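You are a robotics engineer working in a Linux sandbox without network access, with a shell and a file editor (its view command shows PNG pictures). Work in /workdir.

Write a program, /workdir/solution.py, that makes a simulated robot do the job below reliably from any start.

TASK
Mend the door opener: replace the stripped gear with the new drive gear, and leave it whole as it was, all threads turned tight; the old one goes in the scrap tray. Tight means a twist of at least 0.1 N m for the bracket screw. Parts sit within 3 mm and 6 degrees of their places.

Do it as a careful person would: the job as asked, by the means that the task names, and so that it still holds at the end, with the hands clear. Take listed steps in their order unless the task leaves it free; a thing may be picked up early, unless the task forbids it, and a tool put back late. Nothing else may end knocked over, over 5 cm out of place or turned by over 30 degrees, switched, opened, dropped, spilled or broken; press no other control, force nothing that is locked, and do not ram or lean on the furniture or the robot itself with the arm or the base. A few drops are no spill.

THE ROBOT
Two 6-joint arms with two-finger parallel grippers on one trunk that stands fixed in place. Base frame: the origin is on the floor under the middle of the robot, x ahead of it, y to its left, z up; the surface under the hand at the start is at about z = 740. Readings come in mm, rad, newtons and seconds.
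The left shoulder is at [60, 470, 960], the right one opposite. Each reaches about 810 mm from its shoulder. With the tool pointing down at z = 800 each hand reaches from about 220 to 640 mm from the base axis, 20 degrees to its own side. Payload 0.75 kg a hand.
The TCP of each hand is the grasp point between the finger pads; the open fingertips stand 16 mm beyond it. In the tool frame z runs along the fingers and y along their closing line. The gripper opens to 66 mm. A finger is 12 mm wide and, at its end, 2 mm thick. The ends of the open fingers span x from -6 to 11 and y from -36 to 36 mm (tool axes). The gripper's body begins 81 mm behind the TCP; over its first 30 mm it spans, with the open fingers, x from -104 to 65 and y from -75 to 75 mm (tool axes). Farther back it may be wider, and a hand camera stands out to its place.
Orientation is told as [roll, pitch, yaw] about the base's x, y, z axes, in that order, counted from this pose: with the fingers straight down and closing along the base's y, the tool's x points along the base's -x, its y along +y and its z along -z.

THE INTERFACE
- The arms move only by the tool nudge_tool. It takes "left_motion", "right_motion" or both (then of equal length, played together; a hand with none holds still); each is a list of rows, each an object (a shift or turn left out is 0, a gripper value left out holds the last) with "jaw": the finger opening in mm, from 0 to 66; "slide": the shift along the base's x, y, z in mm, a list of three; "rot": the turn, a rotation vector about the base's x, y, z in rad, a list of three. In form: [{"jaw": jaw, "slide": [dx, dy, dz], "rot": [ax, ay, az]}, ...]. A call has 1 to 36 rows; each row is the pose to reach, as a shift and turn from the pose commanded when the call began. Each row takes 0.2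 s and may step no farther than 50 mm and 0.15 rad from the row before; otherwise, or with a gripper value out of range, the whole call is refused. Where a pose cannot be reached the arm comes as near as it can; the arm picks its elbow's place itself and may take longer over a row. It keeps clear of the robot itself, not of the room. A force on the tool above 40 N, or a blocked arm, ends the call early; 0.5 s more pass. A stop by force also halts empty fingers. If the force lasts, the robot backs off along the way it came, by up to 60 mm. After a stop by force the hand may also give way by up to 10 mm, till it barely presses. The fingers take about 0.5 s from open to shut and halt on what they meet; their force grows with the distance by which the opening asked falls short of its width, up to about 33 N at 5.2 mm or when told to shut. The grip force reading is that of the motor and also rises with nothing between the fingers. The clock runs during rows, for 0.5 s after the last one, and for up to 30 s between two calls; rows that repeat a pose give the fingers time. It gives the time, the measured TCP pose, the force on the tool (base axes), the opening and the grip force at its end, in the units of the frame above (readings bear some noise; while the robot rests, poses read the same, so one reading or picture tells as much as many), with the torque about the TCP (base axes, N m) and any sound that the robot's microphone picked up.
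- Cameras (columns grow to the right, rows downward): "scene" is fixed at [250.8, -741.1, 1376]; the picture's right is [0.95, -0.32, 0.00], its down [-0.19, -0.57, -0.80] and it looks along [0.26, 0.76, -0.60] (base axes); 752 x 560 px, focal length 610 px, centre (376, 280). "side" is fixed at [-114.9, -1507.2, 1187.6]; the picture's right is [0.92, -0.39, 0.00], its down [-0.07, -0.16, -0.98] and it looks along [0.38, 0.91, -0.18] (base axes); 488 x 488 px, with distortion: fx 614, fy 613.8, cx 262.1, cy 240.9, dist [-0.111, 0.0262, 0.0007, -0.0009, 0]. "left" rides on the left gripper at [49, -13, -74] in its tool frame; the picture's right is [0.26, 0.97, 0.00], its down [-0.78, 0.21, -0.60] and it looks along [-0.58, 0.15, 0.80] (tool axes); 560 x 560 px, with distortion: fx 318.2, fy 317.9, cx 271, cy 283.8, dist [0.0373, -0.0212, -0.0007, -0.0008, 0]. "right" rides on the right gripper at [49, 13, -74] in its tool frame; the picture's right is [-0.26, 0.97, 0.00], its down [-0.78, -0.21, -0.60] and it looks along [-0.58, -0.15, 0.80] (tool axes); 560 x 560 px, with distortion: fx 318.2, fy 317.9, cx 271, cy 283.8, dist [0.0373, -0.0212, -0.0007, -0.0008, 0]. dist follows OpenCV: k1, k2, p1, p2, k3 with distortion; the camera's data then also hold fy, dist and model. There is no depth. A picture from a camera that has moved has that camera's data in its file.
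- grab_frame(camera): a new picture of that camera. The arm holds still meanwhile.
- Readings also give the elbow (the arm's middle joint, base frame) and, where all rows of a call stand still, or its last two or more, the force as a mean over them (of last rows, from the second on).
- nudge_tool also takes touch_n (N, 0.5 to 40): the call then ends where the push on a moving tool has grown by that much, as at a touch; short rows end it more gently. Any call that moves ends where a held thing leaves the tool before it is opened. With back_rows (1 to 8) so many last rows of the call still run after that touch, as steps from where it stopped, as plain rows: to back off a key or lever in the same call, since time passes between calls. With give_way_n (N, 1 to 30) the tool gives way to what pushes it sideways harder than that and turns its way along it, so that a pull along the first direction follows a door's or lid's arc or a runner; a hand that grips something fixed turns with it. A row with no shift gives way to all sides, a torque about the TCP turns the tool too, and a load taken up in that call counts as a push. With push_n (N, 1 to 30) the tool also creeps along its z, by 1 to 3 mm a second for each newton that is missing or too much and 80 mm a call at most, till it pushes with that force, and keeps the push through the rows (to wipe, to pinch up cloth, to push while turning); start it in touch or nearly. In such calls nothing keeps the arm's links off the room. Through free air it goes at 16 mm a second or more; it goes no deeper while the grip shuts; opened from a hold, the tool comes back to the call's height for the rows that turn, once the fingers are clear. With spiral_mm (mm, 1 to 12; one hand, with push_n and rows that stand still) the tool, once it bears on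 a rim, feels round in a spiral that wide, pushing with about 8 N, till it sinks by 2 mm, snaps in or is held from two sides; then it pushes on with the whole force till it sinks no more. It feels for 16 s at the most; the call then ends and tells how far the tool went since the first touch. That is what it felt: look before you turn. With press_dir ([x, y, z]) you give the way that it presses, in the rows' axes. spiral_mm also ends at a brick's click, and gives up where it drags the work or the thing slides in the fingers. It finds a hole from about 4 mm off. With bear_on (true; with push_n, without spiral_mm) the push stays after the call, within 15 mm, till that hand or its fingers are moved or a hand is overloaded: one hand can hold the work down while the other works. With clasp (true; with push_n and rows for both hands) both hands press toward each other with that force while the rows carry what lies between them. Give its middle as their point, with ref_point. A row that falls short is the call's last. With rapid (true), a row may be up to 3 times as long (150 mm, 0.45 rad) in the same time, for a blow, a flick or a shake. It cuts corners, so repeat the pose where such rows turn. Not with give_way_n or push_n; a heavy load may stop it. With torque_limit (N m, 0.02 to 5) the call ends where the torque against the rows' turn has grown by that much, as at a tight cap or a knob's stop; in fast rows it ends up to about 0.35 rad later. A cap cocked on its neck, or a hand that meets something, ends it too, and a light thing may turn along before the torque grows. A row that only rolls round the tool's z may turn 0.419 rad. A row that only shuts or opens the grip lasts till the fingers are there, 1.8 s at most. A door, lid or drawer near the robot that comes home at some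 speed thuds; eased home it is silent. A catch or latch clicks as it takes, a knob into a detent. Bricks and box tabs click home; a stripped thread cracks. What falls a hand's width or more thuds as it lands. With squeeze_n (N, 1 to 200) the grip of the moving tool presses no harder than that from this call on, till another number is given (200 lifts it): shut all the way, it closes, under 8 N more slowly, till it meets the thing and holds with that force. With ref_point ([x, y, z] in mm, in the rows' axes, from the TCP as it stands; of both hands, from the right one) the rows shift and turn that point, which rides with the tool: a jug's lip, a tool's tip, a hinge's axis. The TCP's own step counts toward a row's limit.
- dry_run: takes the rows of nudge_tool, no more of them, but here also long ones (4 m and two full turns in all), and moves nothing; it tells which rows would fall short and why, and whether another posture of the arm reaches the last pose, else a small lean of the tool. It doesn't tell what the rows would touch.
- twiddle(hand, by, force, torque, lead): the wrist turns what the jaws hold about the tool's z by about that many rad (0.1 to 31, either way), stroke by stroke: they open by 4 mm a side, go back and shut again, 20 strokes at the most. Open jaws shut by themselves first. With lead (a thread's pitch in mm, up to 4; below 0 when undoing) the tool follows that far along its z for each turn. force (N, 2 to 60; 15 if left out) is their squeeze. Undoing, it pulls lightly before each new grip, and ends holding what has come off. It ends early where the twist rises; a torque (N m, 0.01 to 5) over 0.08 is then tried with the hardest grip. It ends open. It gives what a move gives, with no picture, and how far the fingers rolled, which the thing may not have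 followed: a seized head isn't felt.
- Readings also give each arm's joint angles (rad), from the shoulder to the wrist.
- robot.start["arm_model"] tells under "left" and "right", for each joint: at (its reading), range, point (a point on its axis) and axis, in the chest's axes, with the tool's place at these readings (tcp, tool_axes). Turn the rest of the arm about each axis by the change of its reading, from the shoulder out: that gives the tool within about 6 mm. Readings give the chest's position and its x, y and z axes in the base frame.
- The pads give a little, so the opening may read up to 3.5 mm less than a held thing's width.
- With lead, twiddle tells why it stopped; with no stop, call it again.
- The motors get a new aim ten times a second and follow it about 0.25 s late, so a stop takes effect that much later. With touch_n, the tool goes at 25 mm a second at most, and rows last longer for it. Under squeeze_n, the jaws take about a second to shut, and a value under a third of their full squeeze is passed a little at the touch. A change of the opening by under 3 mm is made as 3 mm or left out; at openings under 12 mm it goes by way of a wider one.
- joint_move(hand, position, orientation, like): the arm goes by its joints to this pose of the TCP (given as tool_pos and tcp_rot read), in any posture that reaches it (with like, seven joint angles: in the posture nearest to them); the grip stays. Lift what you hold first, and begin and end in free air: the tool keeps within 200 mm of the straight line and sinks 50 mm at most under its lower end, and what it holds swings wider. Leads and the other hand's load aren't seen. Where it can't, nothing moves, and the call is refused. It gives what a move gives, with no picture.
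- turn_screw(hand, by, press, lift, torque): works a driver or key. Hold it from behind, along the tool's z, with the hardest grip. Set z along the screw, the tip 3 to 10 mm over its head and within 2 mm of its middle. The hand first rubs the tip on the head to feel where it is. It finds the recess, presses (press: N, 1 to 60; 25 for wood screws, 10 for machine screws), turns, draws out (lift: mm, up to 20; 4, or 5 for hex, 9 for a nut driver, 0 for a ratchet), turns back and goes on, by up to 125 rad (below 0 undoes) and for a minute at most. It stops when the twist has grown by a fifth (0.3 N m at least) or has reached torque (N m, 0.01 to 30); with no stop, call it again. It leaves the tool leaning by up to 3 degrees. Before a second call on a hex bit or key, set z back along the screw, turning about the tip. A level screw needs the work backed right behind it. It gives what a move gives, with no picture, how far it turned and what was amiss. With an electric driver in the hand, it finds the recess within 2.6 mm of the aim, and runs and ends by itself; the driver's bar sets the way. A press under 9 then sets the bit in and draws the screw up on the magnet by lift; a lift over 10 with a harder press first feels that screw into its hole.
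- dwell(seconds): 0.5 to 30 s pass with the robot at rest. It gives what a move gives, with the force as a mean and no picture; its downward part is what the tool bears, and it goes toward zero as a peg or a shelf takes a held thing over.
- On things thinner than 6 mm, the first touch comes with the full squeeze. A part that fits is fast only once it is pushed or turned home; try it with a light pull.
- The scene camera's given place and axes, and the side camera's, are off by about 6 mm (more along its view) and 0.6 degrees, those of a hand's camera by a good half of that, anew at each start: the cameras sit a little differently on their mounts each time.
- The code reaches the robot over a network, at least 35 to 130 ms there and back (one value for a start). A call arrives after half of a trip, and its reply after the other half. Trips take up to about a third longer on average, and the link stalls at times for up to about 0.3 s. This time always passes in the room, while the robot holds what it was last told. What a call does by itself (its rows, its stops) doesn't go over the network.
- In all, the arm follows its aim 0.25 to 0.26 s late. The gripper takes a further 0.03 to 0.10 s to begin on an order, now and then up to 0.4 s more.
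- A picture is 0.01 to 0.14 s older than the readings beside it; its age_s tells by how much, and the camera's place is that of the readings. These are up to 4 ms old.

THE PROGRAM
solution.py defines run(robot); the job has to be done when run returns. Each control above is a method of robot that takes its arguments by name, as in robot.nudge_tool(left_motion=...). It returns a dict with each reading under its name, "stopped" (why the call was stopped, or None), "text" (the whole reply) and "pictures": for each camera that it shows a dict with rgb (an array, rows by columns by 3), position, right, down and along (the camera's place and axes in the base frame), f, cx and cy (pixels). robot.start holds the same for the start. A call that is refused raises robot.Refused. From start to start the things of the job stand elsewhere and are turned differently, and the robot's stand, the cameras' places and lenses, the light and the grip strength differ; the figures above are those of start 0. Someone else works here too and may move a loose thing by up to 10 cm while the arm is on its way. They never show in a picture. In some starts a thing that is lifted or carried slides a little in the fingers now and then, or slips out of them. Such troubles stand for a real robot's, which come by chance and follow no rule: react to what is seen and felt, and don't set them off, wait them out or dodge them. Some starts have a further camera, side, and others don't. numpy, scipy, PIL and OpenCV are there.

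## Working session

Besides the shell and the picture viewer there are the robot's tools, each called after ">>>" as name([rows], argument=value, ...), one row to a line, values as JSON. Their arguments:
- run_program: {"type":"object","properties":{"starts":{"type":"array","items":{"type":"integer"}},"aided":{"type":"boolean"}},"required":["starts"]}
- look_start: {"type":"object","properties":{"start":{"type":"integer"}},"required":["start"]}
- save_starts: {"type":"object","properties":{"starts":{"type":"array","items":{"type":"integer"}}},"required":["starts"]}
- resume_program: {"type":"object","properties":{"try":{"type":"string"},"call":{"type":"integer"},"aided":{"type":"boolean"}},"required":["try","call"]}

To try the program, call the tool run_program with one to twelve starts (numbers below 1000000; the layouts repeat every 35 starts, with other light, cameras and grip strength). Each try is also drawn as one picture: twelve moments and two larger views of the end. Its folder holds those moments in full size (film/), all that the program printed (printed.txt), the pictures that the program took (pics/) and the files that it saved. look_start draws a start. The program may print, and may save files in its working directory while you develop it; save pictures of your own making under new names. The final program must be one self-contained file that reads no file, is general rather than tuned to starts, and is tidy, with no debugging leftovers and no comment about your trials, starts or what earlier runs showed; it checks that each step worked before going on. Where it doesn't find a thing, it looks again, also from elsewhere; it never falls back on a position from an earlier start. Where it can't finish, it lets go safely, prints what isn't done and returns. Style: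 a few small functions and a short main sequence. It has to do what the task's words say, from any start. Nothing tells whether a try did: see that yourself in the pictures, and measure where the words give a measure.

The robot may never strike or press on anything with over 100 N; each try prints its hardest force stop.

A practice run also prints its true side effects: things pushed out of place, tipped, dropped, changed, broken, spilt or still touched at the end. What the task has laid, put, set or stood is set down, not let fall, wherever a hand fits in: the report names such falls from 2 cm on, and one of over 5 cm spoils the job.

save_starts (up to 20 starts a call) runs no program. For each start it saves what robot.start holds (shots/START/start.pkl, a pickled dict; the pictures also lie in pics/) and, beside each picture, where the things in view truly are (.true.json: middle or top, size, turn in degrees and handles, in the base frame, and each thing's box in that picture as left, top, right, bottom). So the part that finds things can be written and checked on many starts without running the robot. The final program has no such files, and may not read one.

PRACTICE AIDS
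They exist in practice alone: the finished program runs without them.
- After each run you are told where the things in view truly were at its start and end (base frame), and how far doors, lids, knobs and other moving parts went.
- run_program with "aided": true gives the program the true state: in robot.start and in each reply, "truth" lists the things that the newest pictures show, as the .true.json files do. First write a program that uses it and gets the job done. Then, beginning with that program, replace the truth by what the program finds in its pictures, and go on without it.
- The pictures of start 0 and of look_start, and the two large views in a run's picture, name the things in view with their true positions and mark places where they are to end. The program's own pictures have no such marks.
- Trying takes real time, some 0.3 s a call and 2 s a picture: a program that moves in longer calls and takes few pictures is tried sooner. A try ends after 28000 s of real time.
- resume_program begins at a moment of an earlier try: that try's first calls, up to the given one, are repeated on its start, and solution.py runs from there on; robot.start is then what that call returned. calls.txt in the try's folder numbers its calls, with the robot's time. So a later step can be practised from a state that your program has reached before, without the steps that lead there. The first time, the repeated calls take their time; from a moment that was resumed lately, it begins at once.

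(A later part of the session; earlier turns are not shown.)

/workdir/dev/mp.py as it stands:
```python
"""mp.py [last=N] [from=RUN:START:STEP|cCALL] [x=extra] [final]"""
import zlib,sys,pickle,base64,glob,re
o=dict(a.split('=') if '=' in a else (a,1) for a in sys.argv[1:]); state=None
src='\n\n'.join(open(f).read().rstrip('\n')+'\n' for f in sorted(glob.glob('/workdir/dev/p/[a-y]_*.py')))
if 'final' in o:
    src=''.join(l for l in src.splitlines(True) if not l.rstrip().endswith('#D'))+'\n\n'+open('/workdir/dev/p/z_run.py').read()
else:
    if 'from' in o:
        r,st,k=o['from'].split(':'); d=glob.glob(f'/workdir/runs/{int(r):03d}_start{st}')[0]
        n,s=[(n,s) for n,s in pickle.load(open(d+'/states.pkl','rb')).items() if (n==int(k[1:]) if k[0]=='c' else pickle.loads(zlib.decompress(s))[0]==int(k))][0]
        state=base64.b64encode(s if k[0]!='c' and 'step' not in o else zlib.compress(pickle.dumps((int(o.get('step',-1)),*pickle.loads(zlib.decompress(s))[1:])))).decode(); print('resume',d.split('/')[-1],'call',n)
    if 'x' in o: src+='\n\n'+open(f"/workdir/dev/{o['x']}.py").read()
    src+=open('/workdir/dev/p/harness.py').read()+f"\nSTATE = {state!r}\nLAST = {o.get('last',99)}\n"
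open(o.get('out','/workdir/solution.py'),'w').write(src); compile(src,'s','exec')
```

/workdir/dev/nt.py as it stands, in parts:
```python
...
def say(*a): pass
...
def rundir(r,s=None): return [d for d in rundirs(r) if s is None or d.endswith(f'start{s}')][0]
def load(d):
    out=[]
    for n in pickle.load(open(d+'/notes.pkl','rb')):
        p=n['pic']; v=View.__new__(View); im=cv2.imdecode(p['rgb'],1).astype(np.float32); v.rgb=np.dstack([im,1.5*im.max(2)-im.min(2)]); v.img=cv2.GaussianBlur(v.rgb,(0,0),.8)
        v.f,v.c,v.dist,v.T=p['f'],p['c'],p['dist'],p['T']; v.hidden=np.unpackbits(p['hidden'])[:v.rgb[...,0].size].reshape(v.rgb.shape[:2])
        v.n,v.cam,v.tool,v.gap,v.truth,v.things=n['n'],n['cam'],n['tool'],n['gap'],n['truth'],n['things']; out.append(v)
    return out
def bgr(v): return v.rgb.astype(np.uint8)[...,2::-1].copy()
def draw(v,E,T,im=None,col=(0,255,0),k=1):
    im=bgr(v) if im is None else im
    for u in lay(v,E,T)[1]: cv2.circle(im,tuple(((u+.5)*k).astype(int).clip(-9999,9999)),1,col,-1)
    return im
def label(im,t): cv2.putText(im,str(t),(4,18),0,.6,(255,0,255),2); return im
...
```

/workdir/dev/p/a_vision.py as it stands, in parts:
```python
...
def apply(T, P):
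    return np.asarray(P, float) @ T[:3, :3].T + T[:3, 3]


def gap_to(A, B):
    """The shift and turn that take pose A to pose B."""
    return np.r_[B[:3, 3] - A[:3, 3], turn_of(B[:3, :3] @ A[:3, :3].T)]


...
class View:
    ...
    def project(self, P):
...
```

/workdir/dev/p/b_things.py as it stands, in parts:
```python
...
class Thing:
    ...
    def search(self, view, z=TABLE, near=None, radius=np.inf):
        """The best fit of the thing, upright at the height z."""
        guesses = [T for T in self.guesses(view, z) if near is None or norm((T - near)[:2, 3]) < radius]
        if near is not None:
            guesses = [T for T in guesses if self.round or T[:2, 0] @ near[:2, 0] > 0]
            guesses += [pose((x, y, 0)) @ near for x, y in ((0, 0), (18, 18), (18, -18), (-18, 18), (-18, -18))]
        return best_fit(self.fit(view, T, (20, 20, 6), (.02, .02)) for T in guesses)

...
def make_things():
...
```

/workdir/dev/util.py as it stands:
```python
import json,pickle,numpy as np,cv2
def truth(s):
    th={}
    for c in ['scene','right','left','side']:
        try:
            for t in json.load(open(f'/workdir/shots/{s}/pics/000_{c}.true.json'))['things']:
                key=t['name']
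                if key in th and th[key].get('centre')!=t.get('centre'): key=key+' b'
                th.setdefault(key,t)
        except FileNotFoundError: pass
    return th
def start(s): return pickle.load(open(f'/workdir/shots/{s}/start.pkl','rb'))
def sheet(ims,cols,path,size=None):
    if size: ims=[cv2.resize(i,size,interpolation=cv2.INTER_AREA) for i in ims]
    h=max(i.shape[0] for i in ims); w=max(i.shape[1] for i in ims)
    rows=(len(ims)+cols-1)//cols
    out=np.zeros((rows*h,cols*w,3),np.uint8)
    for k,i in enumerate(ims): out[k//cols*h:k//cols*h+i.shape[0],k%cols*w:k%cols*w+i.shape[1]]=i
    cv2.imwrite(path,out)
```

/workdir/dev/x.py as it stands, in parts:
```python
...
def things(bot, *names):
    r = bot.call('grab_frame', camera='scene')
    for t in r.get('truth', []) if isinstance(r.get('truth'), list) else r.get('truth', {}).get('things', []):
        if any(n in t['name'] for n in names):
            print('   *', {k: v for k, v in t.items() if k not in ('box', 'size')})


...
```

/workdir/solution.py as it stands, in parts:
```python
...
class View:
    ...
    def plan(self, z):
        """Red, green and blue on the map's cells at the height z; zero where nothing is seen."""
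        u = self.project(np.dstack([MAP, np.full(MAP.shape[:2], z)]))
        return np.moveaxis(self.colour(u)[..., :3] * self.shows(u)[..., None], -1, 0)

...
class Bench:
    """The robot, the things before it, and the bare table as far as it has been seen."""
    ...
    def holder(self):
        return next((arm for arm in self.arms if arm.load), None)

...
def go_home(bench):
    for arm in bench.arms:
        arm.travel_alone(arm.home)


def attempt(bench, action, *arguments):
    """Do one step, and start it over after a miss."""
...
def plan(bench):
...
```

```bash
cd /workdir/dev; cat p/g_screws.py p/h_driver.py p/y_main.py p/harness.py; for f in sm.py tl.sh tr.py lg.py v2.py la.py; do echo "## $f"; cat $f; done
```

```text
# ---------------------------------------------------------------- turning a screw by hand

RISE, PITCH, STROKE = 6, 1, 2.8
TIPS = np.array([0, 0, 16])


def leaning(arm, p, reach=585):
    """The pose with the fingertips at p that leans outward no more than the arm's reach needs."""
    poses = [pose(p, pointing(heading(p - arm.shoulder), tilt)) @ pose(-TIPS) for tilt in np.arange(0, .3, .01)]
    return next((T for T in poses if norm(arm.stretch(T)) < reach), poses[-1])


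def spun(T, angle):
    return T @ level((0, 0, 0), angle)


def head_height(arm, seated):
    """How far a screw's head stands over its seat, as seen from two sides."""
    arm.jaw(30, 1)
    arm.go(spun(leaning(arm, seated + UP * 25), arm.wrist()), free=False)
    for angles in ((-1.3, 1.3), (.8, -.8)):
        T, doubt, seen = pose(seated + UP * RISE / 2), spread(1, 1, 4, .01, .01, .01), True
        for angle in angles:
            arm.roll(angle - arm.wrist())
            view = arm.view()
            T, good, doubt = fit(view, HEAD, T, T[:3, 3], doubt, reaches=(8, 5, 3, 2, 2))
            seen &= view.located and good > .7
            say('  head', T[:3, 3] - seated, good, view.located); tell(arm.bench, 'bracket screw')  #D
        if seen:
            return T[2, 3] - seated[2]
    raise Missed('a screw is not in its hole')


def stroke(arm, p, way):
    """Pinch a head with the fingertips at p and roll it, lightly inward if way is 1. Tells whether the pinch held."""
    arm.jaw(21, 1)
    for _ in range(3):
        arm.go(spun(leaning(arm, p + UP * 9), arm.wrist()), free=False)
        arm.roll(-way * STROKE - arm.wrist())
        arm.go(spun(leaning(arm, p), arm.wrist()), 5, free=False)
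        if norm((apply(arm.true(), TIPS) - p)[:2]) < 1.6:
            break
    a = apply(arm.true(), (0, 0, 16)) - p  #D
    arm.roll(way * STROKE - arm.wrist(), wait=4, sink=4, jaw=0, squeeze_n=12 if way > 0 else 200)
    say('  stroke', a, apply(arm.true(), (0, 0, 16)) - p, arm.get('ft_force'), arm.get('finger_gap'))  #D
    if arm.get('finger_gap') < 8:
        arm.go(raised(arm.true(), 12), free=False)
    return arm.get('finger_gap') > 8


def spin(bench, name, way):
    """Run a screw in to its seat (way 1) or out of its thread (way -1) with the fingers.

    The head's height halfway tells how many strokes are left; one more is added to be sure.
    """
    seated = apply(bench.opener.T, SCREWS[name])
    arm, finished = bench.nearest(pose(seated)), False
    arm.jaw(30, 1)
    arm.travel(leaning(arm, seated + UP * 25))
    arm.view()
    for _ in range(8):
        height = head_height(arm, seated)
        left = max(height if way > 0 else RISE - height, 0)
        if left < 1.2 and finished:
            return
        strokes = 4 if left > 4.5 else int(left / PITCH * np.pi / STROKE) + 2
        held = all(stroke(arm, seated - UP, way) for _ in range(strokes))
        finished = left <= 4.5 and (held or way > 0)
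    raise Failed(f'the {name} screw does not turn')
# ---------------------------------------------------------------- tightening with the screwdriver

HANDLE, BIT, SLANT, SWEEP, TIGHT = 132, 4.5, .43, .9, .3


def take_driver(bench):
    """Draw the screwdriver out of its block, with the hand tilted against it."""
    arm, block, driver = bench.nearest(bench.driver.T), bench.block, bench.driver
    arm.jaw(64, 1)
    for _ in range(4):
        ahead, was = heading(driver.T[:3, 3] - arm.shoulder), block.T
        arm.travel(arm.within_reach(pose(driver.T[:3, 3] + UP * 255, pointing(ahead)) @ pose((30, 0, 0))))
        view = arm.view()
        T, good = block.search(view, TABLE, block.T, 130)
        say('block', gap_to(block.T, T)[:3], good); tell(bench, 'screw block', 'screwdriver')  #D
        if good > .55:
            block.T = flat(T)
        else:
            bench.find(block)
        driver.T = block.T @ HOLSTER
        ends = [P[:3, 3] - driver.T[:3, 3] for P in view.patches(yellow, driver.T[2, 3] + 195, (34, 34))]
        axis = min(ends, key=norm, default=np.full(3, 99))
        say('driver', axis)  #D
        if good > .55 and norm((block.T - was)[:2, 3]) < 25 and norm(axis[:2]) < 18:
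            break
    else:
        raise Failed('the screwdriver was not found in its block')
    square = (heading(driver.T[:, 0]) - ahead + np.pi / 4) % (np.pi / 2) - np.pi / 4
    driver.T = pose(driver.T[:3, 3], turn(np.cross(UP, axis / norm(axis))) @ turn(UP * (ahead + square)))
    grip = pose(UP * HANDLE, pointing(0, SLANT)) @ pose((-2, 0, 0))
    hand = driver.T @ grip
    arm.go(raised(hand, 115))
    arm.go(hand, 12)
    arm.settle(hand, 1.5)
    arm.jaw(0, 3, squeeze_n=200)
    say('pinched', gap_to(hand, arm.true())[:3], arm.get('finger_gap'), arm.get('ft_force'))  #D
    driver.grip, driver.held = grip, inv(raised(grip, (arm.true() - hand)[2, 3]))
    arm.load, driver.places, driver.T = driver, [driver.T], None
    arm.go(raised(hand, 85), 8, free=False)
    say('lifted', gap_to(hand, arm.true())[:3], arm.get('finger_gap'), arm.get('ft_force'))  #D
    arm.check_grip()


def dark_spot(views, u, span=36):
    """The middle of the small patch near the pixel u that is dark in all these views, if there is one."""
    x, y = np.maximum(u - span, 0).astype(int)
    light = np.max([view.rgb[y:y + 2 * span, x:x + 2 * span, :3].max(2) for view in views], 0)
    sharp, soft = (cv2.GaussianBlur(light, (0, 0), sigma) for sigma in (1, 3))
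    around = cv2.morphologyEx(soft, cv2.MORPH_CLOSE, np.ones((21, 21)))
    at = np.unravel_index(np.argmin(soft / around), soft.shape)
    _, labels, sizes, middles = cv2.connectedComponentsWithStats((sharp < .7 * sharp[at] + .3 * around[at]).astype(np.uint8))
    say('dark', middles[labels[at]] + (x, y), sizes[labels[at], 2:], soft[at] / around[at])  #D
    return middles[labels[at]] + (x, y) if sizes[labels[at], 2:4].max() < 18 and soft[at] < .8 * around[at] else None


def hover(arm, T):
    """Hold the screwdriver at the pose T and note how it sits in the fingers. Gives the last view."""
    driver, views = arm.load, []
    for shift in (14, 0, -14, 0):
        arm.travel(arm.within_reach(T @ pose((0, shift, abs(shift))) @ inv(driver.held), 2))
        views.append(arm.view())
        now, eye = arm.true() @ driver.held, views[-1].T[:3, 3]
        pinch, bit = apply(arm.true(), (2, 0, 0)), apply(now, UP * BIT)
        u = None if shift else dark_spot(views, views[-1].project(bit))
        if u is not None:
            ray = views[-1].ray(u)
            axis = pinch - eye - ray * ((bit - eye) @ now[:3, 2]) / (ray @ now[:3, 2])
            driver.held = inv(arm.true()) @ pose(pinch, turn(np.cross(now[:3, 2], axis / norm(axis)))) @ pose(-pinch) @ now
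            say('tip', driver.held[:3, 3], (arm.true() @ driver.held)[:3, 3]); tell(arm.bench, 'screwdriver')  #D
            return views[-1]
    raise Missed('the tip of the screwdriver was not seen')


def pinpoint(view, E, p):
    """Where the view shows the small round mark E that should lie at the point p."""
    T, good, _ = best_fit(fit(view, E, pose(p), p, spread(4, 4, .1, .01, .01, .01), guess, (5, 3, 2, 2))
                          for guess in sweep(view, E, pose(p), 15, 2, 2) + [pose(p)])
    say('pinpoint', T[:3, 3] - p, good)  #D
    return T[:3, 3] if good > .6 else p


def driving(arm, head, angle, height):
    """The screwdriver's pose over a head, leaning outward no more than the arm's reach needs."""
    for tilt in np.arange(0, .33, .01):
        T = pose(head, pointing(heading(head - arm.shoulder), tilt) @ DOWN) @ level((0, 0, 0), angle)
        if norm(arm.stretch(T @ inv(arm.load.held))) < 592:
            break
    return T @ pose((.4 * min(height, 0), 0, height))


def drive(arm, head):
    """Swing the hand round the tip that bears on a head. Tells whether the screw came tight."""
    driver, twists, trim = arm.load, [0], np.zeros(3)
    for angle in np.linspace(SWEEP, -SWEEP, 17):
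        T = driving(arm, head + trim, angle, -10)
        arm.go(T @ inv(driver.held), free=False)
        arm.check_grip()
        trim[:2] += .4 * (head - (arm.true() @ driver.held)[:3, 3])[:2]
        twists.append(arm.get('moment') @ T[:3, 2])
        v = View(arm.bench.picture(arm.name), arm.true() @ arm.mount); arm.bench.note(arm, v)  #D
        say('  sweep', angle, (arm.true() @ driver.held)[:3, 3] - head, arm.get('ft_force') @ T[:3, :3], twists[-1], [t['yaw'] for t in DEV.get('truth', []) if t['name'] == 'bracket screw' and abs(t['centre'][1] - head[1]) < 30])  #D
        tight = min(twists[-2:]) > TIGHT or twists[-1] > 1.5 * TIGHT
        if tight:
            break
    arm.go(driving(arm, head, angle + .08, 20) @ inv(driver.held), 6, free=False)
    return tight


def tighten(bench, name):
    """Tighten a screw with the screwdriver."""
    if not bench.holder():
        take_driver(bench)
    arm, driver, place = bench.holder(), bench.driver, apply(bench.opener.T, SCREWS[name])
    for shift in SHIFTS:
        view = hover(arm, driving(arm, apply(bench.opener.T, SCREWS['right']), SWEEP, 22))
        if name != 'right':
            arm.travel(driving(arm, place, SWEEP, 22) @ inv(driver.held))
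            view = arm.view()
        head = pinpoint(view, HEAD, place) + shift
        say('lean', lean(driving(arm, head, SWEEP, 0)), lean(driving(arm, head, 0, 0)))  #D
        arm.go(driving(arm, head, SWEEP, 14) @ inv(driver.held))
        arm.land(driver.held[:3, 3], head, 4.5, 4)
        if drive(arm, head):
            return
    raise Failed(f'the {name} screw does not come tight')


def return_driver(bench):
    """Stand the screwdriver in its hole again."""
    arm, block, driver = bench.holder(), bench.block, bench.driver
    if not arm:
        return
    yaw = heading(driver.places[0][:, 0])
    view = hover(arm, level(apply(block.T @ HOLSTER, UP * 92), yaw) @ pose((-24, 12, 0)))
    T, good = block.fit(view, block.T, (5, 5, 2), (.01, .01))
    say('block', gap_to(block.T, T)[:3], good)  #D
    block.T = flat(T) if good > .45 else block.T
    hole = pinpoint(view, HOLE, apply(block.T @ HOLSTER, UP * 65))
    hand = level(hole - UP * 65, yaw) @ inv(driver.held)
    arm.go(raised(hand, 82))
    arm.land(driver.held[:3, 3], hole + SHIFTS[driver.misses % 6], 6, 8)
    arm.ease(hand, -1)
    arm.press(5)
    say('stood', gap_to(hand, arm.true())[:3], arm.get('ft_force'))  #D
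    if arm.true()[2, 3] > hand[2, 3] + 15:
        arm.go(raised(hand, 90), 8, free=False)
        raise Missed('the screwdriver does not go into its block')
    arm.jaw(60)
    arm.load, driver.T = None, hand @ driver.held
    arm.go(raised(arm.true(), 115), 15, free=False)
# ---------------------------------------------------------------- the job

def park(bench, part, *riders):
    move(bench, part, bare_place(bench, part, *riders))


def lay_on(bench, part, base, height):
    move(bench, part, raised(base.T, height), base)


def take_off_bracket(bench):
    """Lay the bracket on the parked sprocket, so that its screws hang free. If they still hold it, undo them further."""
    try:
        lay_on(bench, bench.bracket, bench.sprocket, bench.sprocket.height)
    except Stuck:
        for name in SCREWS:
            spin(bench, name, -1)
        raise


def refit(bench, part):
    lay_on(bench, part, bench.opener, part.seat)


def go_home(bench):
    for arm in bench.arms:
        arm.travel_alone(arm.home)


def attempt(bench, action, *arguments):
    """Do one step, and start it over after a miss."""
    for tries_left in range(6, -1, -1):
        try:
            if tries_left < 6:
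                recover(bench)
            return action(bench, *arguments)
        except (Missed, bench.robot.Refused) as trouble:
            say('MISSED', trouble)  #D
            if not tries_left:
                raise Failed(trouble) from trouble


def plan(bench):
    return [('find the things', survey),
            ('take off the cap', park, bench.cap),
            ('take off the sprocket', park, bench.sprocket, bench.bracket),
            ('undo the left screw', spin, 'left', -1),
            ('undo the right screw', spin, 'right', -1),
            ('take off the bracket', take_off_bracket),
            ('put the stripped gear in the tray', lay_on, bench.old, bench.tray, 4),
            ('fit the new gear', refit, bench.new),
            ('put the bracket back', refit, bench.bracket),
            ('run in the right screw', spin, 'right', 1),
            ('run in the left screw', spin, 'left', 1),
            ('tighten the right screw', tighten, 'right'),
            ('tighten the left screw', tighten, 'left'),
            ('put the screwdriver back', return_driver),
            ('put the sprocket back', refit, bench.sprocket),
            ('put the cap back', refit, bench.cap),
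            ('clear the hands', go_home)]


# ---- development harness
import zlib, base64, pickle, traceback, time
np.set_printoptions(precision=2, suppress=True, linewidth=220)
DEV = {}


def say(*a):
    a = ['%4d %5.0f' % (DEV['n'], DEV['bench'].now['clock']), *[('%.2f' % x if isinstance(x, float) else x) for x in a]]
    print(*a, file=open('say.txt', 'a'))
    if str(a[1]).startswith(('## end', '## FAIL')):
        print(*a)


def tell(bench, *names):
    """truth as the newest reply has it"""
    for t in DEV.get('truth', []):
        if any(n in t['name'] for n in names):
            say('   *', t['name'], t.get('centre'), t.get('yaw'), t.get('tilt'))


def run(robot):
    import copy
    states, log, notes = {}, [], []
    DEV['n'] = 0

    def keep(step):
        b = DEV['bench']
        robot_, b.robot = b.robot, None
        now, b.now = b.now, {k: v for k, v in b.now.items() if k not in ('pictures', 'truth', 'text', 'arm_model')}
        if step >= 0 or DEV['n'] not in states:
            states[DEV['n']] = zlib.compress(pickle.dumps((step, DEV['n'], dump(b))))
        b.robot, b.now = robot_, now

    def dump(b):
        things = {k: {a: getattr(t, a) for a in ('T', 'held', 'grip', 'places', 'misses') if hasattr(t, a)} for k, t in b.things.items()}
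        arms = [{k: v for k, v in a.__dict__.items() if k not in ('bench', 'load', 'picture')} for a in b.arms]
        loads = [[k for k, t in b.things.items() if t is a.load] for a in b.arms]
        return things, arms, loads, np.packbits(b.table), b.now

    plain = Bench.call

    def call(self, name, **kw):
        keep(-1)
        DEV['n'] += 1
        reply = plain(self, name, **kw)
        if 'truth' in reply:
            DEV['truth'] = reply['truth']
        log.append((DEV['n'], name, kw, {k: v for k, v in reply.items() if k != 'pictures'}))
        return reply

    def note(self, arm, view):
        pic = dict(rgb=cv2.imencode('.png', view.rgb[..., :3].astype(np.uint8))[1], f=view.f, c=view.c, dist=view.dist, T=view.T,
                   hidden=np.packbits(view.hidden))
        notes.append(dict(n=DEV['n'], cam=arm.name if arm else 'scene', pic=pic, tool=arm.true() if arm else None,
                          gap=arm.get('finger_gap') if arm else None, truth=DEV.get('truth'),
                          things={k: (t.T, t.held) for k, t in self.things.items()}))
    Bench.call, Bench.note = call, note
    first = 0
    if STATE:
        first, DEV['n'], (things, arms, loads, table, now) = pickle.loads(zlib.decompress(base64.b64decode(STATE)))
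        init, Arm.__init__ = Arm.__init__, lambda self, bench, name: None
        bench = Bench(robot)
        for k, d in things.items():
            bench.things[k].__dict__.update(d)
        for a, d, load in zip(bench.arms, arms, loads):
            a.__dict__.update(d, bench=bench, load=bench.things[load[0]] if load else None)
        bench.table = np.unpackbits(table)[:bench.table.size].reshape(bench.table.shape).astype(bool)
        if 'left_tool_pos' not in bench.now:
            bench.now = now
    else:
        bench = Bench(robot)
    DEV['bench'] = bench
    k = first
    try:
        steps = plan(bench)
        for k, (text, action, *args) in enumerate(steps):
            if 0 <= first <= k < LAST:
                keep(k)
                say('##', k, text)
                t0 = time.process_time()
                attempt(bench, action, *args)
        k = min(LAST, len(steps))
        if first >= 0: keep(k)
        say('## end', k, 'cpu', time.process_time())
        if 'extra' in globals():
            extra(bench)
    except Exception:
        print(traceback.format_exc().splitlines()[-1]); say(traceback.format_exc())
        say('## FAILED in', k)
    finally:
        pickle.dump(log, open('log.pkl', 'wb'))
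        pickle.dump(notes, open('notes.pkl', 'wb'))
        pickle.dump(states, open('states.pkl', 'wb'))
## sm.py
"""sm.py run : summary of troubles"""
import sys,glob,re,itertools
for r in sys.argv[1:]:
  r,*only=r.split(':')
  for d in sorted(glob.glob(f'/workdir/runs/{int(r):03d}_*')):
    if only and d.split('start')[-1] not in only: continue
    L=open(d+'/say.txt').read().splitlines(); step=''; out=[]; rocks={}; sweeps=0; lost=0
    for l in L:
        w=l.split()
        if len(w)<3: continue
        if w[2]=='##': step=w[3]
        if w[2]=='rock': rocks[step]=rocks.get(step,0)+1
        if w[2]=='lean': sweeps+=1
        if w[2]=='STOPPED' and 'left the tool' in l and step in ('9','10'): continue
        if w[2]=='MISSED': out.append((step,w[0],' '.join(w[3:])[:60]))
        if w[2]=='STOPPED': out.append((step,w[0],'SLIP' if 'left the tool' in l else 'FORCE' if 'force on' in l else 'STOP '+' '.join(w[3:])[:60]))
        if 'Failed' in w[0] or 'Error' in w[0]: out.append((step,'',l[:120].replace('<run_path>.','')))
    print(d.split('/')[-1],' '.join(L[-1].split()[2:5]),'rocks',' '.join(f'{k}:{v}' for k,v in rocks.items()),'sweeps',sweeps)
    t=[f'[{k[0]}] {g[0][1]} {k[1]}'+(f' x{len(g)}' if len(g)>1 else '') for k,g in ((k,list(g)) for k,g in itertools.groupby(out,lambda o:(o[0],o[2])))]
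    t and print('    '+'; '.join(t))
## tl.sh
#!/bin/bash
# tl.sh run start n : last n lines before the traceback
f=/workdir/runs/$(printf %03d $1)_start$2/say.txt
echo "=== $1:$2"; sed '/Traceback/,$d' $f | grep -v "  route " | tail -n $3 | cut -c1-190
## tr.py
"""tr.py run start from to name : truth of a thing per call"""
import pickle,glob,sys,numpy as np
np.set_printoptions(precision=1,suppress=True,linewidth=220)
a=sys.argv[1:]
d=glob.glob(f'/workdir/runs/{int(a[0]):03d}_start{a[1]}')[0]; last=None
for i,n,kw,r in pickle.load(open(d+'/log.pkl','rb')):
    if not int(a[2])<=i<=int(a[3]): continue
    h='left' if 'left_motion' in kw or kw.get('hand')=='left' or kw.get('camera')=='left' else 'right'
    t=[(t.get('centre'),t.get('yaw'),t.get('tilt')) for t in r.get('truth',[]) if a[4] in t['name']]
    if t!=last or len(a)>5: print(i,n[:5],h[0],np.array(r.get(h+'_tool_pos',0)),np.array(r.get(h+'_ft_force',0)),r.get(h+'_finger_gap'),r.get('heard',''),t)
    last=t
## lg.py
import pickle,glob,sys,numpy as np
np.set_printoptions(precision=2,suppress=True,linewidth=220)
a=sys.argv[1:]
d=glob.glob(f'/workdir/runs/{int(a[0]):03d}_start{a[1]}')[0]
for i,n,kw,r in pickle.load(open(d+'/log.pkl','rb')):
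    if not int(a[2])<=i<=int(a[3]): continue
    h='left' if 'left_motion' in kw or kw.get('hand')=='left' else 'right'
    if h+'_tool_pos' not in r or n=='grab_frame': print(i,n,kw); continue
    m=kw.get(h+'_motion',[{}])
    t=[l for l in r['text'].split('\n') if not l.startswith(('left_', 'right_', 'chest', 'clock','truth'))]
    print(i,h[0],len(m),np.array(m[-1].get('slide',[])).round(0),m[-1].get('jaw'),'->',np.array(r[h+'_tool_pos']),'F',np.array(r[h+'_ft_force']),'gap',r[h+'_finger_gap'],' '.join(t)[:200])
## v2.py
"""v2.py run:start:call ... whole pictures with all known outlines"""
from nt import *
ims=[]; th=make_things(); cache={}
for a in sys.argv[1:]:
    r,s,n=map(int,a.split(':')); d=rundir(r,s)
    if d not in cache: cache[d]=load(d)
    v=[v for v in cache[d] if v.n>=n][0]; im=bgr(v)
    for k,(T,held) in v.things.items():
        if T is None and held is not None and v.tool is not None: T=v.tool@held
        if T is not None and th[k].edges is not None: draw(v,th[k].edges[::2],T,im,(0,255,0) if k!='opener' else (255,255,0))
    ims.append(label(cv2.resize(im,(480,480*im.shape[0]//im.shape[1]),interpolation=cv2.INTER_AREA),f'{s}:{v.n}'))
sheet(ims,min(len(ims),4),'/workdir/dev/a.png')
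## la.py
"""true miss of parts when they start their last descent onto the shaft"""
import pickle,glob,sys,re,numpy as np
np.set_printoptions(precision=1,suppress=True,linewidth=220)
N={'7':'new drive gear','8':'bearing bracket','14':'chain sprocket','15':'shaft cap'}
for run in sys.argv[1:]:
  for d in sorted(glob.glob(f'/workdir/runs/{int(run):03d}_*')):
    L={i:r for i,n,kw,r in pickle.load(open(d+'/log.pkl','rb'))}; out=[]; step=None
    shaft=[np.array(t['centre'][:2]) for r in L.values() for t in r.get('truth',[]) if t['name']=='stripped gear']
    if not shaft: continue
    for l in open(d+'/say.txt'):
        w=l.split()
        if len(w)<4: continue
        if w[2]=='##': step=w[3]
        if w[2]=='land': last=l
        if w[2]=='rock' and step in N and out: out[-1]+='r'
        if w[2]=='landed' and step in N:
            t=[t for t in L[int(w[0])-1].get('truth',[]) if t['name']==N[step]]
            m=np.array(re.findall(r'\[(.*?)\]',last)[0].split(),float)
            if t: out.append(f"{N[step].split()[-1]} {np.array(t[0]['centre'][:2])-shaft[0]-m[:2]} {t[0]['tilt']}")
    print(d[-8:],' | '.join(out))
```

```bash
cd /workdir/dev; cp -r p p_057; cat > p/z_run.py <<'EOF'
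def give_up(bench):
    """Set down what is held, and take the hands clear."""
    arm = bench.holder()
    try:
        if arm and arm.load is bench.driver:
            attempt(bench, return_driver)
        elif arm:
            attempt(bench, park, arm.load)
        go_home(bench)
    except (Failed, bench.robot.Refused) as trouble:
        print(f'The hands are not clear: {trouble}')


def run(robot):
    bench = Bench(robot)
    steps = plan(bench)
    for done, (_, action, *arguments) in enumerate(steps):
        try:
            attempt(bench, action, *arguments)
        except Failed as trouble:
            print(f'Stopped: {trouble}. Not done:', ', '.join(text for text, *_ in steps[done:]))
            return give_up(bench)
    print('The new gear is in, and the opener is whole again.')
EOF
python3 mp.py final; wc /workdir/solution.py; grep -n "say(\|tell(\|DEV" /workdir/solution.py; ./tl.sh 57 8 40
```

```text
 1325  8004 59559 /workdir/solution.py
=== 57:8
 435   666 choose bracket left cost 0.48 tilt 0.00 [297. 179. 757.] -0.35 46
 437   674 peek [ 2.72 54.01  7.58] -1.05
 438   674   locate left [-0.94 -0.6  -0.24] [-0.09  0.24  0.25] 0.75 [0.27 0.36 0.5 ]
 438   674 spot sprocket [-1.51 -0.56  4.7 ] [-0.06  0.04  0.  ] 0.56
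 438   674    * chain sprocket [302.0, 165.0, 748.0] -95.00 0
 439   674 find sprocket [481.65 187.06 739.66] 0.28
 441   679   locate left [ 0.77 -0.08  1.07] [-0.08 -0.24 -0.  ] 1.00 [0.68 0.72 0.67]
 441   679 find sprocket [ 590.79 -161.37  738.49] 0.17
 442   679 find sprocket [481.52 186.59 740.22] 0.30
 444   682   locate left [ 0.12  0.43 -0.36] [0.12 0.04 0.02] 0.99 [0.73 0.8  0.54]
 444   682 find sprocket None 0.00
 445   682 find sprocket [481.64 187.08 739.66] 0.32
 447   686   locate left [0.22 0.08 0.03] [ 0.04 -0.03 -0.  ] 0.96 [0.77 0.83 0.84]
 447   686 find sprocket [427.08 186.46 739.54] 0.27
 448   686 find sprocket [482.01 188.85 739.53] 0.29
 450   688   locate left [-0.08 -0.07 -0.48] [ 0.03  0.09 -0.01] 0.98 [0.86 0.78 0.99]
 450   688 find sprocket [431.46 185.78 740.04] 0.26
 451   688 find sprocket [481.54 187.34 739.54] 0.28
 453   692   locate left [ 0.    0.43 -0.3 ] [ 0.1  -0.02 -0.  ] 0.95 [0.84 0.79 1.12]
 453   692 find sprocket None 0.00
 454   692 find sprocket [481.54 187.2  739.53] 0.29
 456   694   locate left [-0.07 -0.01 -0.27] [ 0.05  0.   -0.07] 0.90 [1.19 0.68 1.22]
 456   694 find sprocket None 0.00
 457   694 find sprocket [481.56 187.23 739.53] 0.28
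 459   698   locate right [-0.18  0.17  0.09] [ 0.05 -0.08  0.05] 1.00 [1.4  1.71 1.86]
 459   698 find sprocket None 0.00
 460   698 find sprocket [ 348.94 -126.94  740.3 ] 0.41
 462   701   locate right [ 0.37 -0.14  0.09] [0.   0.   0.01] 1.00 [1.28 1.68 1.55]
 462   701 find sprocket [503.65  54.55 739.97] 0.28
 463   701 find sprocket [482.21  71.34 739.92] 0.28
 465   704   locate right [-0.48  0.05 -0.59] [-0.13 -0.01  0.04] 1.00 [1.53 1.5  1.78]
 465   704 find sprocket None 0.00
 466   704 find sprocket [479.65  70.02 739.56] 0.28
 468   707   locate right [ 0.12 -0.13  0.31] [-0.   -0.06 -0.01] 1.00 [1.64 1.64 1.92]
 468   707 find sprocket [ 480.98 -605.77  740.23] 0.46
 469   707 find sprocket [478.78  69.55 739.76] 0.28
 471   710   locate right [0. 0. 0.] [0. 0. 0.] 0.00 [2.56 2.81 2.1 ]
 471   710 find sprocket None 0.00
 472   710 find sprocket [296.46 178.98 738.77] 0.74
 472   710 MISSED the sprocket is not where it was
```

>>> run_program(starts=[17])

```text
start 17: the program ran to its end; ended at 1302 s after 722 calls; force stops 0; side effects: none; picture: runs/058_start17/film.png
truly, at the start (base frame, mm): new drive gear middle [431.0, 427.0, 755.0], turned 90.0 degrees; bearing bracket middle [400.0, 60.0, 818.0], turned -90.0 degrees; chain sprocket middle [400.0, 60.0, 833.0], turned -90.0 degrees; bracket screw middle [400.0, 118.0, 811.0], turned -90.0 degrees; bracket screw middle [400.0, 2.0, 811.0], turned -90.0 degrees; shaft cap middle [400.0, 60.0, 851.0], turned -90.0 degrees; stripped gear middle [400.0, 60.0, 789.0], turned -90.0 degrees; scrap tray inside top [552.0, -148.0, 744.0], turned -28.0 degrees; cross screwdriver middle [362.0, -322.0, 848.0], turned -135.0 degrees; screw block middle [388.0, -264.0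, 775.0], turned -117.0 degrees; scrap tray middle [552.0, -148.0, 754.0], turned -118.0 degrees
truly, at the end (base frame, mm): new drive gear middle [400.0, 60.0, 789.0], turned 13.0 degrees; bearing bracket middle [400.0, 59.0, 818.0], turned -91.0 degrees; chain sprocket middle [400.0, 60.0, 833.0], turned -90.0 degrees; bracket screw middle [400.0, 118.0, 811.0], turned -120.0 degrees; bracket screw middle [400.0, 2.0, 811.0], turned -127.0 degrees; shaft cap middle [400.0, 60.0, 851.0], turned -87.0 degrees; stripped gear middle [552.0, -139.0, 759.0], turned -94.0 degrees; scrap tray inside top [552.0, -148.0, 744.0], turned -28.0 degrees; cross screwdriver middle [356.0, -321.0, 848.0], turned -41.0 degrees; screw block middle [389.0, -263.0, 775.0], turned -117.0 degrees
The new gear is in, and the opener is whole again.
```

View /workdir/runs/058_start17/film.png

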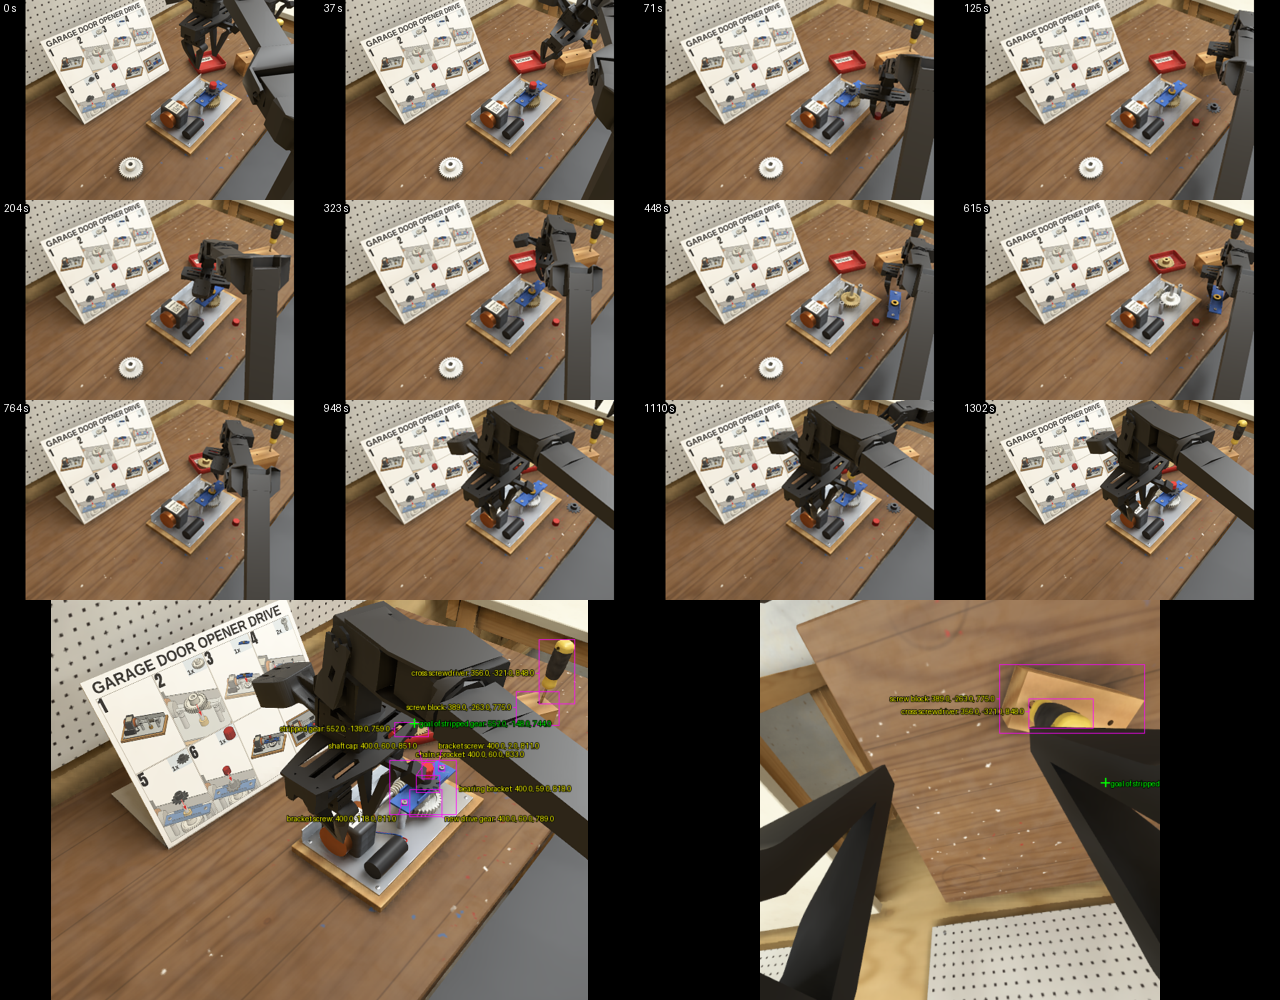

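```bash
cd /workdir/dev; cp /workdir/solution.py /workdir/dev/final_058.py; grep -n "spot sprocket\|peek\|MISSED" /workdir/runs/057_start8/say.txt | cut -c1-150 | head -40; python3 v2.py 57:8:438; cat nt.py
```

```text
40:  38    66 free spot sprocket 18.10 [294. 176. 740.]
60:  60   105 spot sprocket [-0.4   1.17  3.32] [0.   0.11 0.  ] 0.75
152: 203   382 peek [-1.04 55.26 -0.27] -1.36
154: 204   382 spot sprocket [2.56 1.16 3.28] [-0.01 -0.02 -0.  ] 0.58
201: 238   418 MISSED the sprocket is not where it was
207: 242   431 peek [ 1.73 52.94  5.7 ] -1.13
209: 243   431 spot sprocket [-1.57 -0.91  4.87] [ -0.13   0.   -30.26] 0.52
256: 277   468 MISSED the sprocket is not where it was
262: 281   480 peek [ 2.33 55.04  6.58] -1.06
264: 282   480 spot sprocket [-1.31 -0.83  4.95] [-0.06  0.03  0.  ] 0.58
311: 316   516 MISSED the sprocket is not where it was
317: 320   529 peek [ 2.56 54.53  8.54] -1.03
319: 321   529 spot sprocket [-1.5  -0.69  4.88] [-0.12  0.04  0.  ] 0.56
366: 355   566 MISSED the sprocket is not where it was
372: 359   578 peek [ 2.65 53.96  7.09] -1.08
374: 360   578 spot sprocket [-1.34 -0.71  4.86] [-0.11 -0.02 -0.  ] 0.51
421: 394   614 MISSED the sprocket is not where it was
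427: 398   626 peek [ 2.45 53.43  5.87] -1.12
429: 399   626 spot sprocket [-1.21 -0.48  5.2 ] [  -0.06   -0.14 -108.43] 0.54
476: 433   662 MISSED the sprocket is not where it was
482: 437   674 peek [ 2.72 54.01  7.58] -1.05
484: 438   674 spot sprocket [-1.51 -0.56  4.7 ] [-0.06  0.04  0.  ] 0.56
531: 472   710 MISSED the sprocket is not where it was
542:    put(arm, part, peek(arm, end, base) if arrives and base else end)
544:  File "solution.py", line 994, in peek
import pickle,glob,sys
exec(''.join(open(f).read()+'\n' for f in sorted(glob.glob('/workdir/dev/p/[a-y]_*.py'))))
from util import sheet,truth,start
np.set_printoptions(precision=2,suppress=True,linewidth=220)
def say(*a): pass
def rundirs(r): return sorted(glob.glob(f'/workdir/runs/{r:03d}_*'))
def rundir(r,s=None): return [d for d in rundirs(r) if s is None or d.endswith(f'start{s}')][0]
def load(d):
    out=[]
    for n in pickle.load(open(d+'/notes.pkl','rb')):
        p=n['pic']; v=View.__new__(View); im=cv2.imdecode(p['rgb'],1).astype(np.float32); v.rgb=np.dstack([im,1.5*im.max(2)-im.min(2)]); v.img=cv2.GaussianBlur(v.rgb,(0,0),.8)
        v.f,v.c,v.dist,v.T=p['f'],p['c'],p['dist'],p['T']; v.hidden=np.unpackbits(p['hidden'])[:v.rgb[...,0].size].reshape(v.rgb.shape[:2])
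        v.n,v.cam,v.tool,v.gap,v.truth,v.things=n['n'],n['cam'],n['tool'],n['gap'],n['truth'],n['things']; out.append(v)
    return out
def bgr(v): return v.rgb.astype(np.uint8)[...,2::-1].copy()
def draw(v,E,T,im=None,col=(0,255,0),k=1):
    im=bgr(v) if im is None else im
    for u in lay(v,E,T)[1]: cv2.circle(im,tuple(((u+.5)*k).astype(int).clip(-9999,9999)),1,col,-1)
    return im
def label(im,t): cv2.putText(im,str(t),(4,18),0,.6,(255,0,255),2); return im
def top(v,c,z,half,px=400,step=10):
    g=np.linspace(-half,half,px); X,Y=np.meshgrid(g,-g); P=np.stack([X+c[0],Y+c[1],0*X+z],-1); u=v.project(P).astype(np.float32)
    im=cv2.remap(v.rgb,u[...,0],u[...,1],cv2.INTER_CUBIC).clip(0,255).astype(np.uint8)[...,2::-1].copy()
    for a in np.arange(-(half//step)*step,half,step):
        for b in np.arange(-(half//step)*step,half,step):
            cv2.circle(im,(int((a+half)/2/half*(px-1)+.5),int((b+half)/2/half*(px-1)+.5)),2 if a==0 or b==0 else 1,(0,255,0),-1)
    return im
import zlib
def benches(d):
    """per call: a bench with its state"""
    for n,s in sorted(pickle.load(open(d+'/states.pkl','rb')).items()):
        _,_,(things,arms,loads,table,now)=pickle.loads(zlib.decompress(s))
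        b=Bench.__new__(Bench); b.things=make_things(); b.__dict__.update(b.things); b.now=now; b.arms=[]
        for k,dd in things.items(): b.things[k].__dict__.update(dd)
        for dd,l in zip(arms,loads):
            a=Arm.__new__(Arm); a.__dict__.update(dd,bench=b,load=b.things[l[0]] if l else None); b.arms.append(a)
        b.left,b.right=b.arms; b.table=np.unpackbits(table)[:MAP[...,0].size].reshape(MAP.shape[:2]).astype(bool)
        yield n,b
```

View /workdir/dev/a.png

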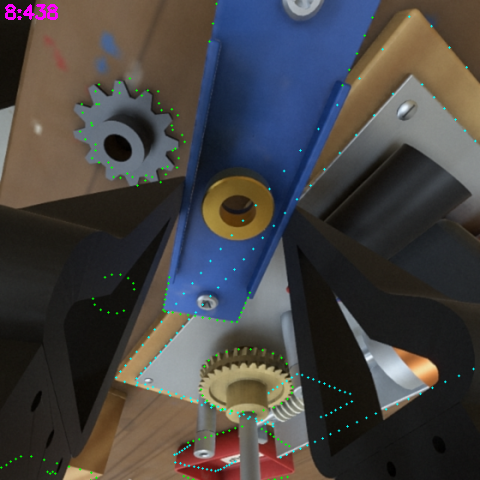

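```bash
cd /workdir/dev; cat > g1.py <<'EOF'
import glob,re,sys,collections,numpy as np
np.set_printoptions(precision=2,suppress=True,linewidth=200)
D=collections.defaultdict(list)
for r in sys.argv[1:]:
  for d in sorted(glob.glob(f'/workdir/runs/{int(r):03d}_*')):
    step=''
    for l in open(d+'/say.txt'):
        w=l.split()
        if len(w)<4: continue
        if w[2]=='##': step=w[3]
        m=re.search(r'(spot on shaft|spot|in hand) ([a-z ]+) \[(.*?)\] \[(.*?)\] ([\d.]+)',l)
        if m: D[m[1],m[2]].append((float(m[5]),*np.array(m[3].split(),float),d[-2:].strip('t'),w[0]))
for k,v in sorted(D.items()):
    g=np.array([x[0] for x in v]); p=np.array([x[1:4] for x in v])
    print(k,len(v),'pct',np.percentile(g,[0,5,25,50,100]),'dz',np.percentile(p[:,2],[5,50,95]),'worst',[(x[0],x[4],x[5]) for x in sorted(v)[:4]])
EOF
python3 g1.py 53 57
cat > g2.py <<'EOF'
from nt import *
th=make_things(); ims=[]
for a in sys.argv[2:]:
    r,s,n=map(int,a.split(':')); v=[v for v in load(rundir(r,s)) if v.n>=n][0]; t=th[sys.argv[1]]
    T0=v.things[sys.argv[1]][0]; T,g=t.search(v,T0[2,3],T0,130); print(a,g,gap_to(T0,T)[:3])
    c=v.project(T[:3,3]).astype(int); h=int(abs(v.project(apply(T,np.array(t.hull)*1.25))-c).max()); k=400/(2*h)
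    im=cv2.resize(bgr(v),None,fx=k,fy=k,interpolation=cv2.INTER_CUBIC); im=draw(v,t.edges,T,im,k=k)
    im=cv2.getRectSubPix(im,(400,400),tuple(map(float,c*k))); ims.append(label(im,a+' %.2f'%g))
sheet(ims,min(len(ims),3),'/workdir/dev/a.png')
EOF
python3 g2.py sprocket 57:8:60 57:8:204 57:8:438
```

```text
('in hand', 'bracket') 28 pct [0.84 0.85 0.91 0.93 0.95] dz [-0.96 -0.14  0.89] worst [(0.84, '10', '315'), (0.85, '10', '221'), (0.86, '0', '326'), (0.88, '6', '259')]
('in hand', 'new gear') 16 pct [0.34 0.4  0.5  0.55 0.79] dz [-0.17  0.32  1.35] worst [(0.34, '14', '279'), (0.42, '7', '320'), (0.48, '13', '272'), (0.49, '5', '329')]
('in hand', 'shaft cap') 31 pct [0.12 0.84 0.94 1.   1.  ] dz [0.13 0.47 0.89] worst [(0.12, '10', '48'), (0.81, '1', '31'), (0.88, '12', '625'), (0.92, '12', '29')]
('in hand', 'sprocket') 33 pct [0.09 0.25 0.84 0.86 1.  ] dz [-0.91  0.02  1.13] worst [(0.09, '7', '792'), (0.18, '7', '761'), (0.29, '7', '727'), (0.29, '10', '79')]
('in hand', 'stripped gear') 16 pct [0.47 0.47 0.53 0.61 0.84] dz [-2.21 -1.74 -0.34] worst [(0.47, '7', '290'), (0.47, '10', '256'), (0.48, '11', '258'), (0.51, '0', '261')]
('spot', 'bracket') 28 pct [0.88 0.92 0.95 0.96 0.97] dz [-2.89 -0.4   0.81] worst [(0.88, '10', '304'), (0.91, '10', '229'), (0.94, '0', '312'), (0.94, '1', '345')]
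('spot', 'new gear') 19 pct [0.72 0.79 0.83 0.87 0.97] dz [-2.21  0.85  4.24] worst [(0.72, '14', '261'), (0.8, '2', '292'), (0.81, '11', '294'), (0.82, '9', '267')]
('spot', 'scrap tray') 19 pct [0.36 0.56 0.89 0.95 1.  ] dz [-5.77 -0.75  3.01] worst [(0.36, '1', '257'), (0.58, '5', '249'), (0.73, '13', '243'), (0.74, '13', '247')]
('spot', 'shaft cap') 32 pct [0.   0.96 1.   1.   1.  ] dz [-1.23 -0.2   0.63] worst [(0.0, '7', '856'), (0.96, '15', '754'), (0.96, '4', '750'), (0.96, '1', '675')]
('spot', 'sprocket') 59 pct [0.07 0.48 0.74 0.81 0.94] dz [-1.79  0.68  4.89] worst [(0.07, '4', '691'), (0.08, '7', '679'), (0.21, '7', '685'), (0.51, '8', '360')]
('spot', 'stripped gear') 16 pct [0.75 0.77 0.87 0.9  1.  ] dz [-1.56 -0.24  2.31] worst [(0.75, '2', '287'), (0.78, '10', '263'), (0.83, '13', '255'), (0.86, '14', '257')]
('spot on shaft', 'bracket') 29 pct [0.78 0.84 0.91 0.95 0.98] dz [-0.45 -0.13  0.17] worst [(0.78, '0', '209'), (0.84, '0', '342'), (0.85, '7', '391'), (0.87, '7', '230')]
('spot on shaft', 'new gear') 14 pct [0.47 0.5  0.58 0.6  0.78] dz [-1.96 -0.39  0.21] worst [(0.47, '9', '310'), (0.52, '6', '348'), (0.58, '15', '317'), (0.58, '13', '295')]
('spot on shaft', 'shaft cap') 31 pct [0.87 0.94 1.   1.   1.  ] dz [-0.78 -0.14  0.28] worst [(0.87, '1', '703'), (0.91, '7', '890'), (0.96, '10', '31'), (1.0, '0', '634')]
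('spot on shaft', 'sprocket') 34 pct [0.24 0.69 0.79 0.83 0.93] dz [-0.48  0.18  0.89] worst [(0.24, '16', '60'), (0.66, '10', '64'), (0.7, '10', '50'), (0.71, '10', '690')]
('spot on shaft', 'stripped gear') 14 pct [0.62 0.65 0.77 0.82 0.9 ] dz [-0.79 -0.04  0.26] worst [(0.62, '9', '235'), (0.67, '6', '271'), (0.73, '4', '227'), (0.77, '0', '239')]
57:8:60 0.7495112183047876 [-0.4   1.17  3.32]
57:8:204 0.5837362653451346 [2.56 1.16 3.28]
57:8:438 0.5643897218199299 [-1.51 -0.56  4.7 ]
```

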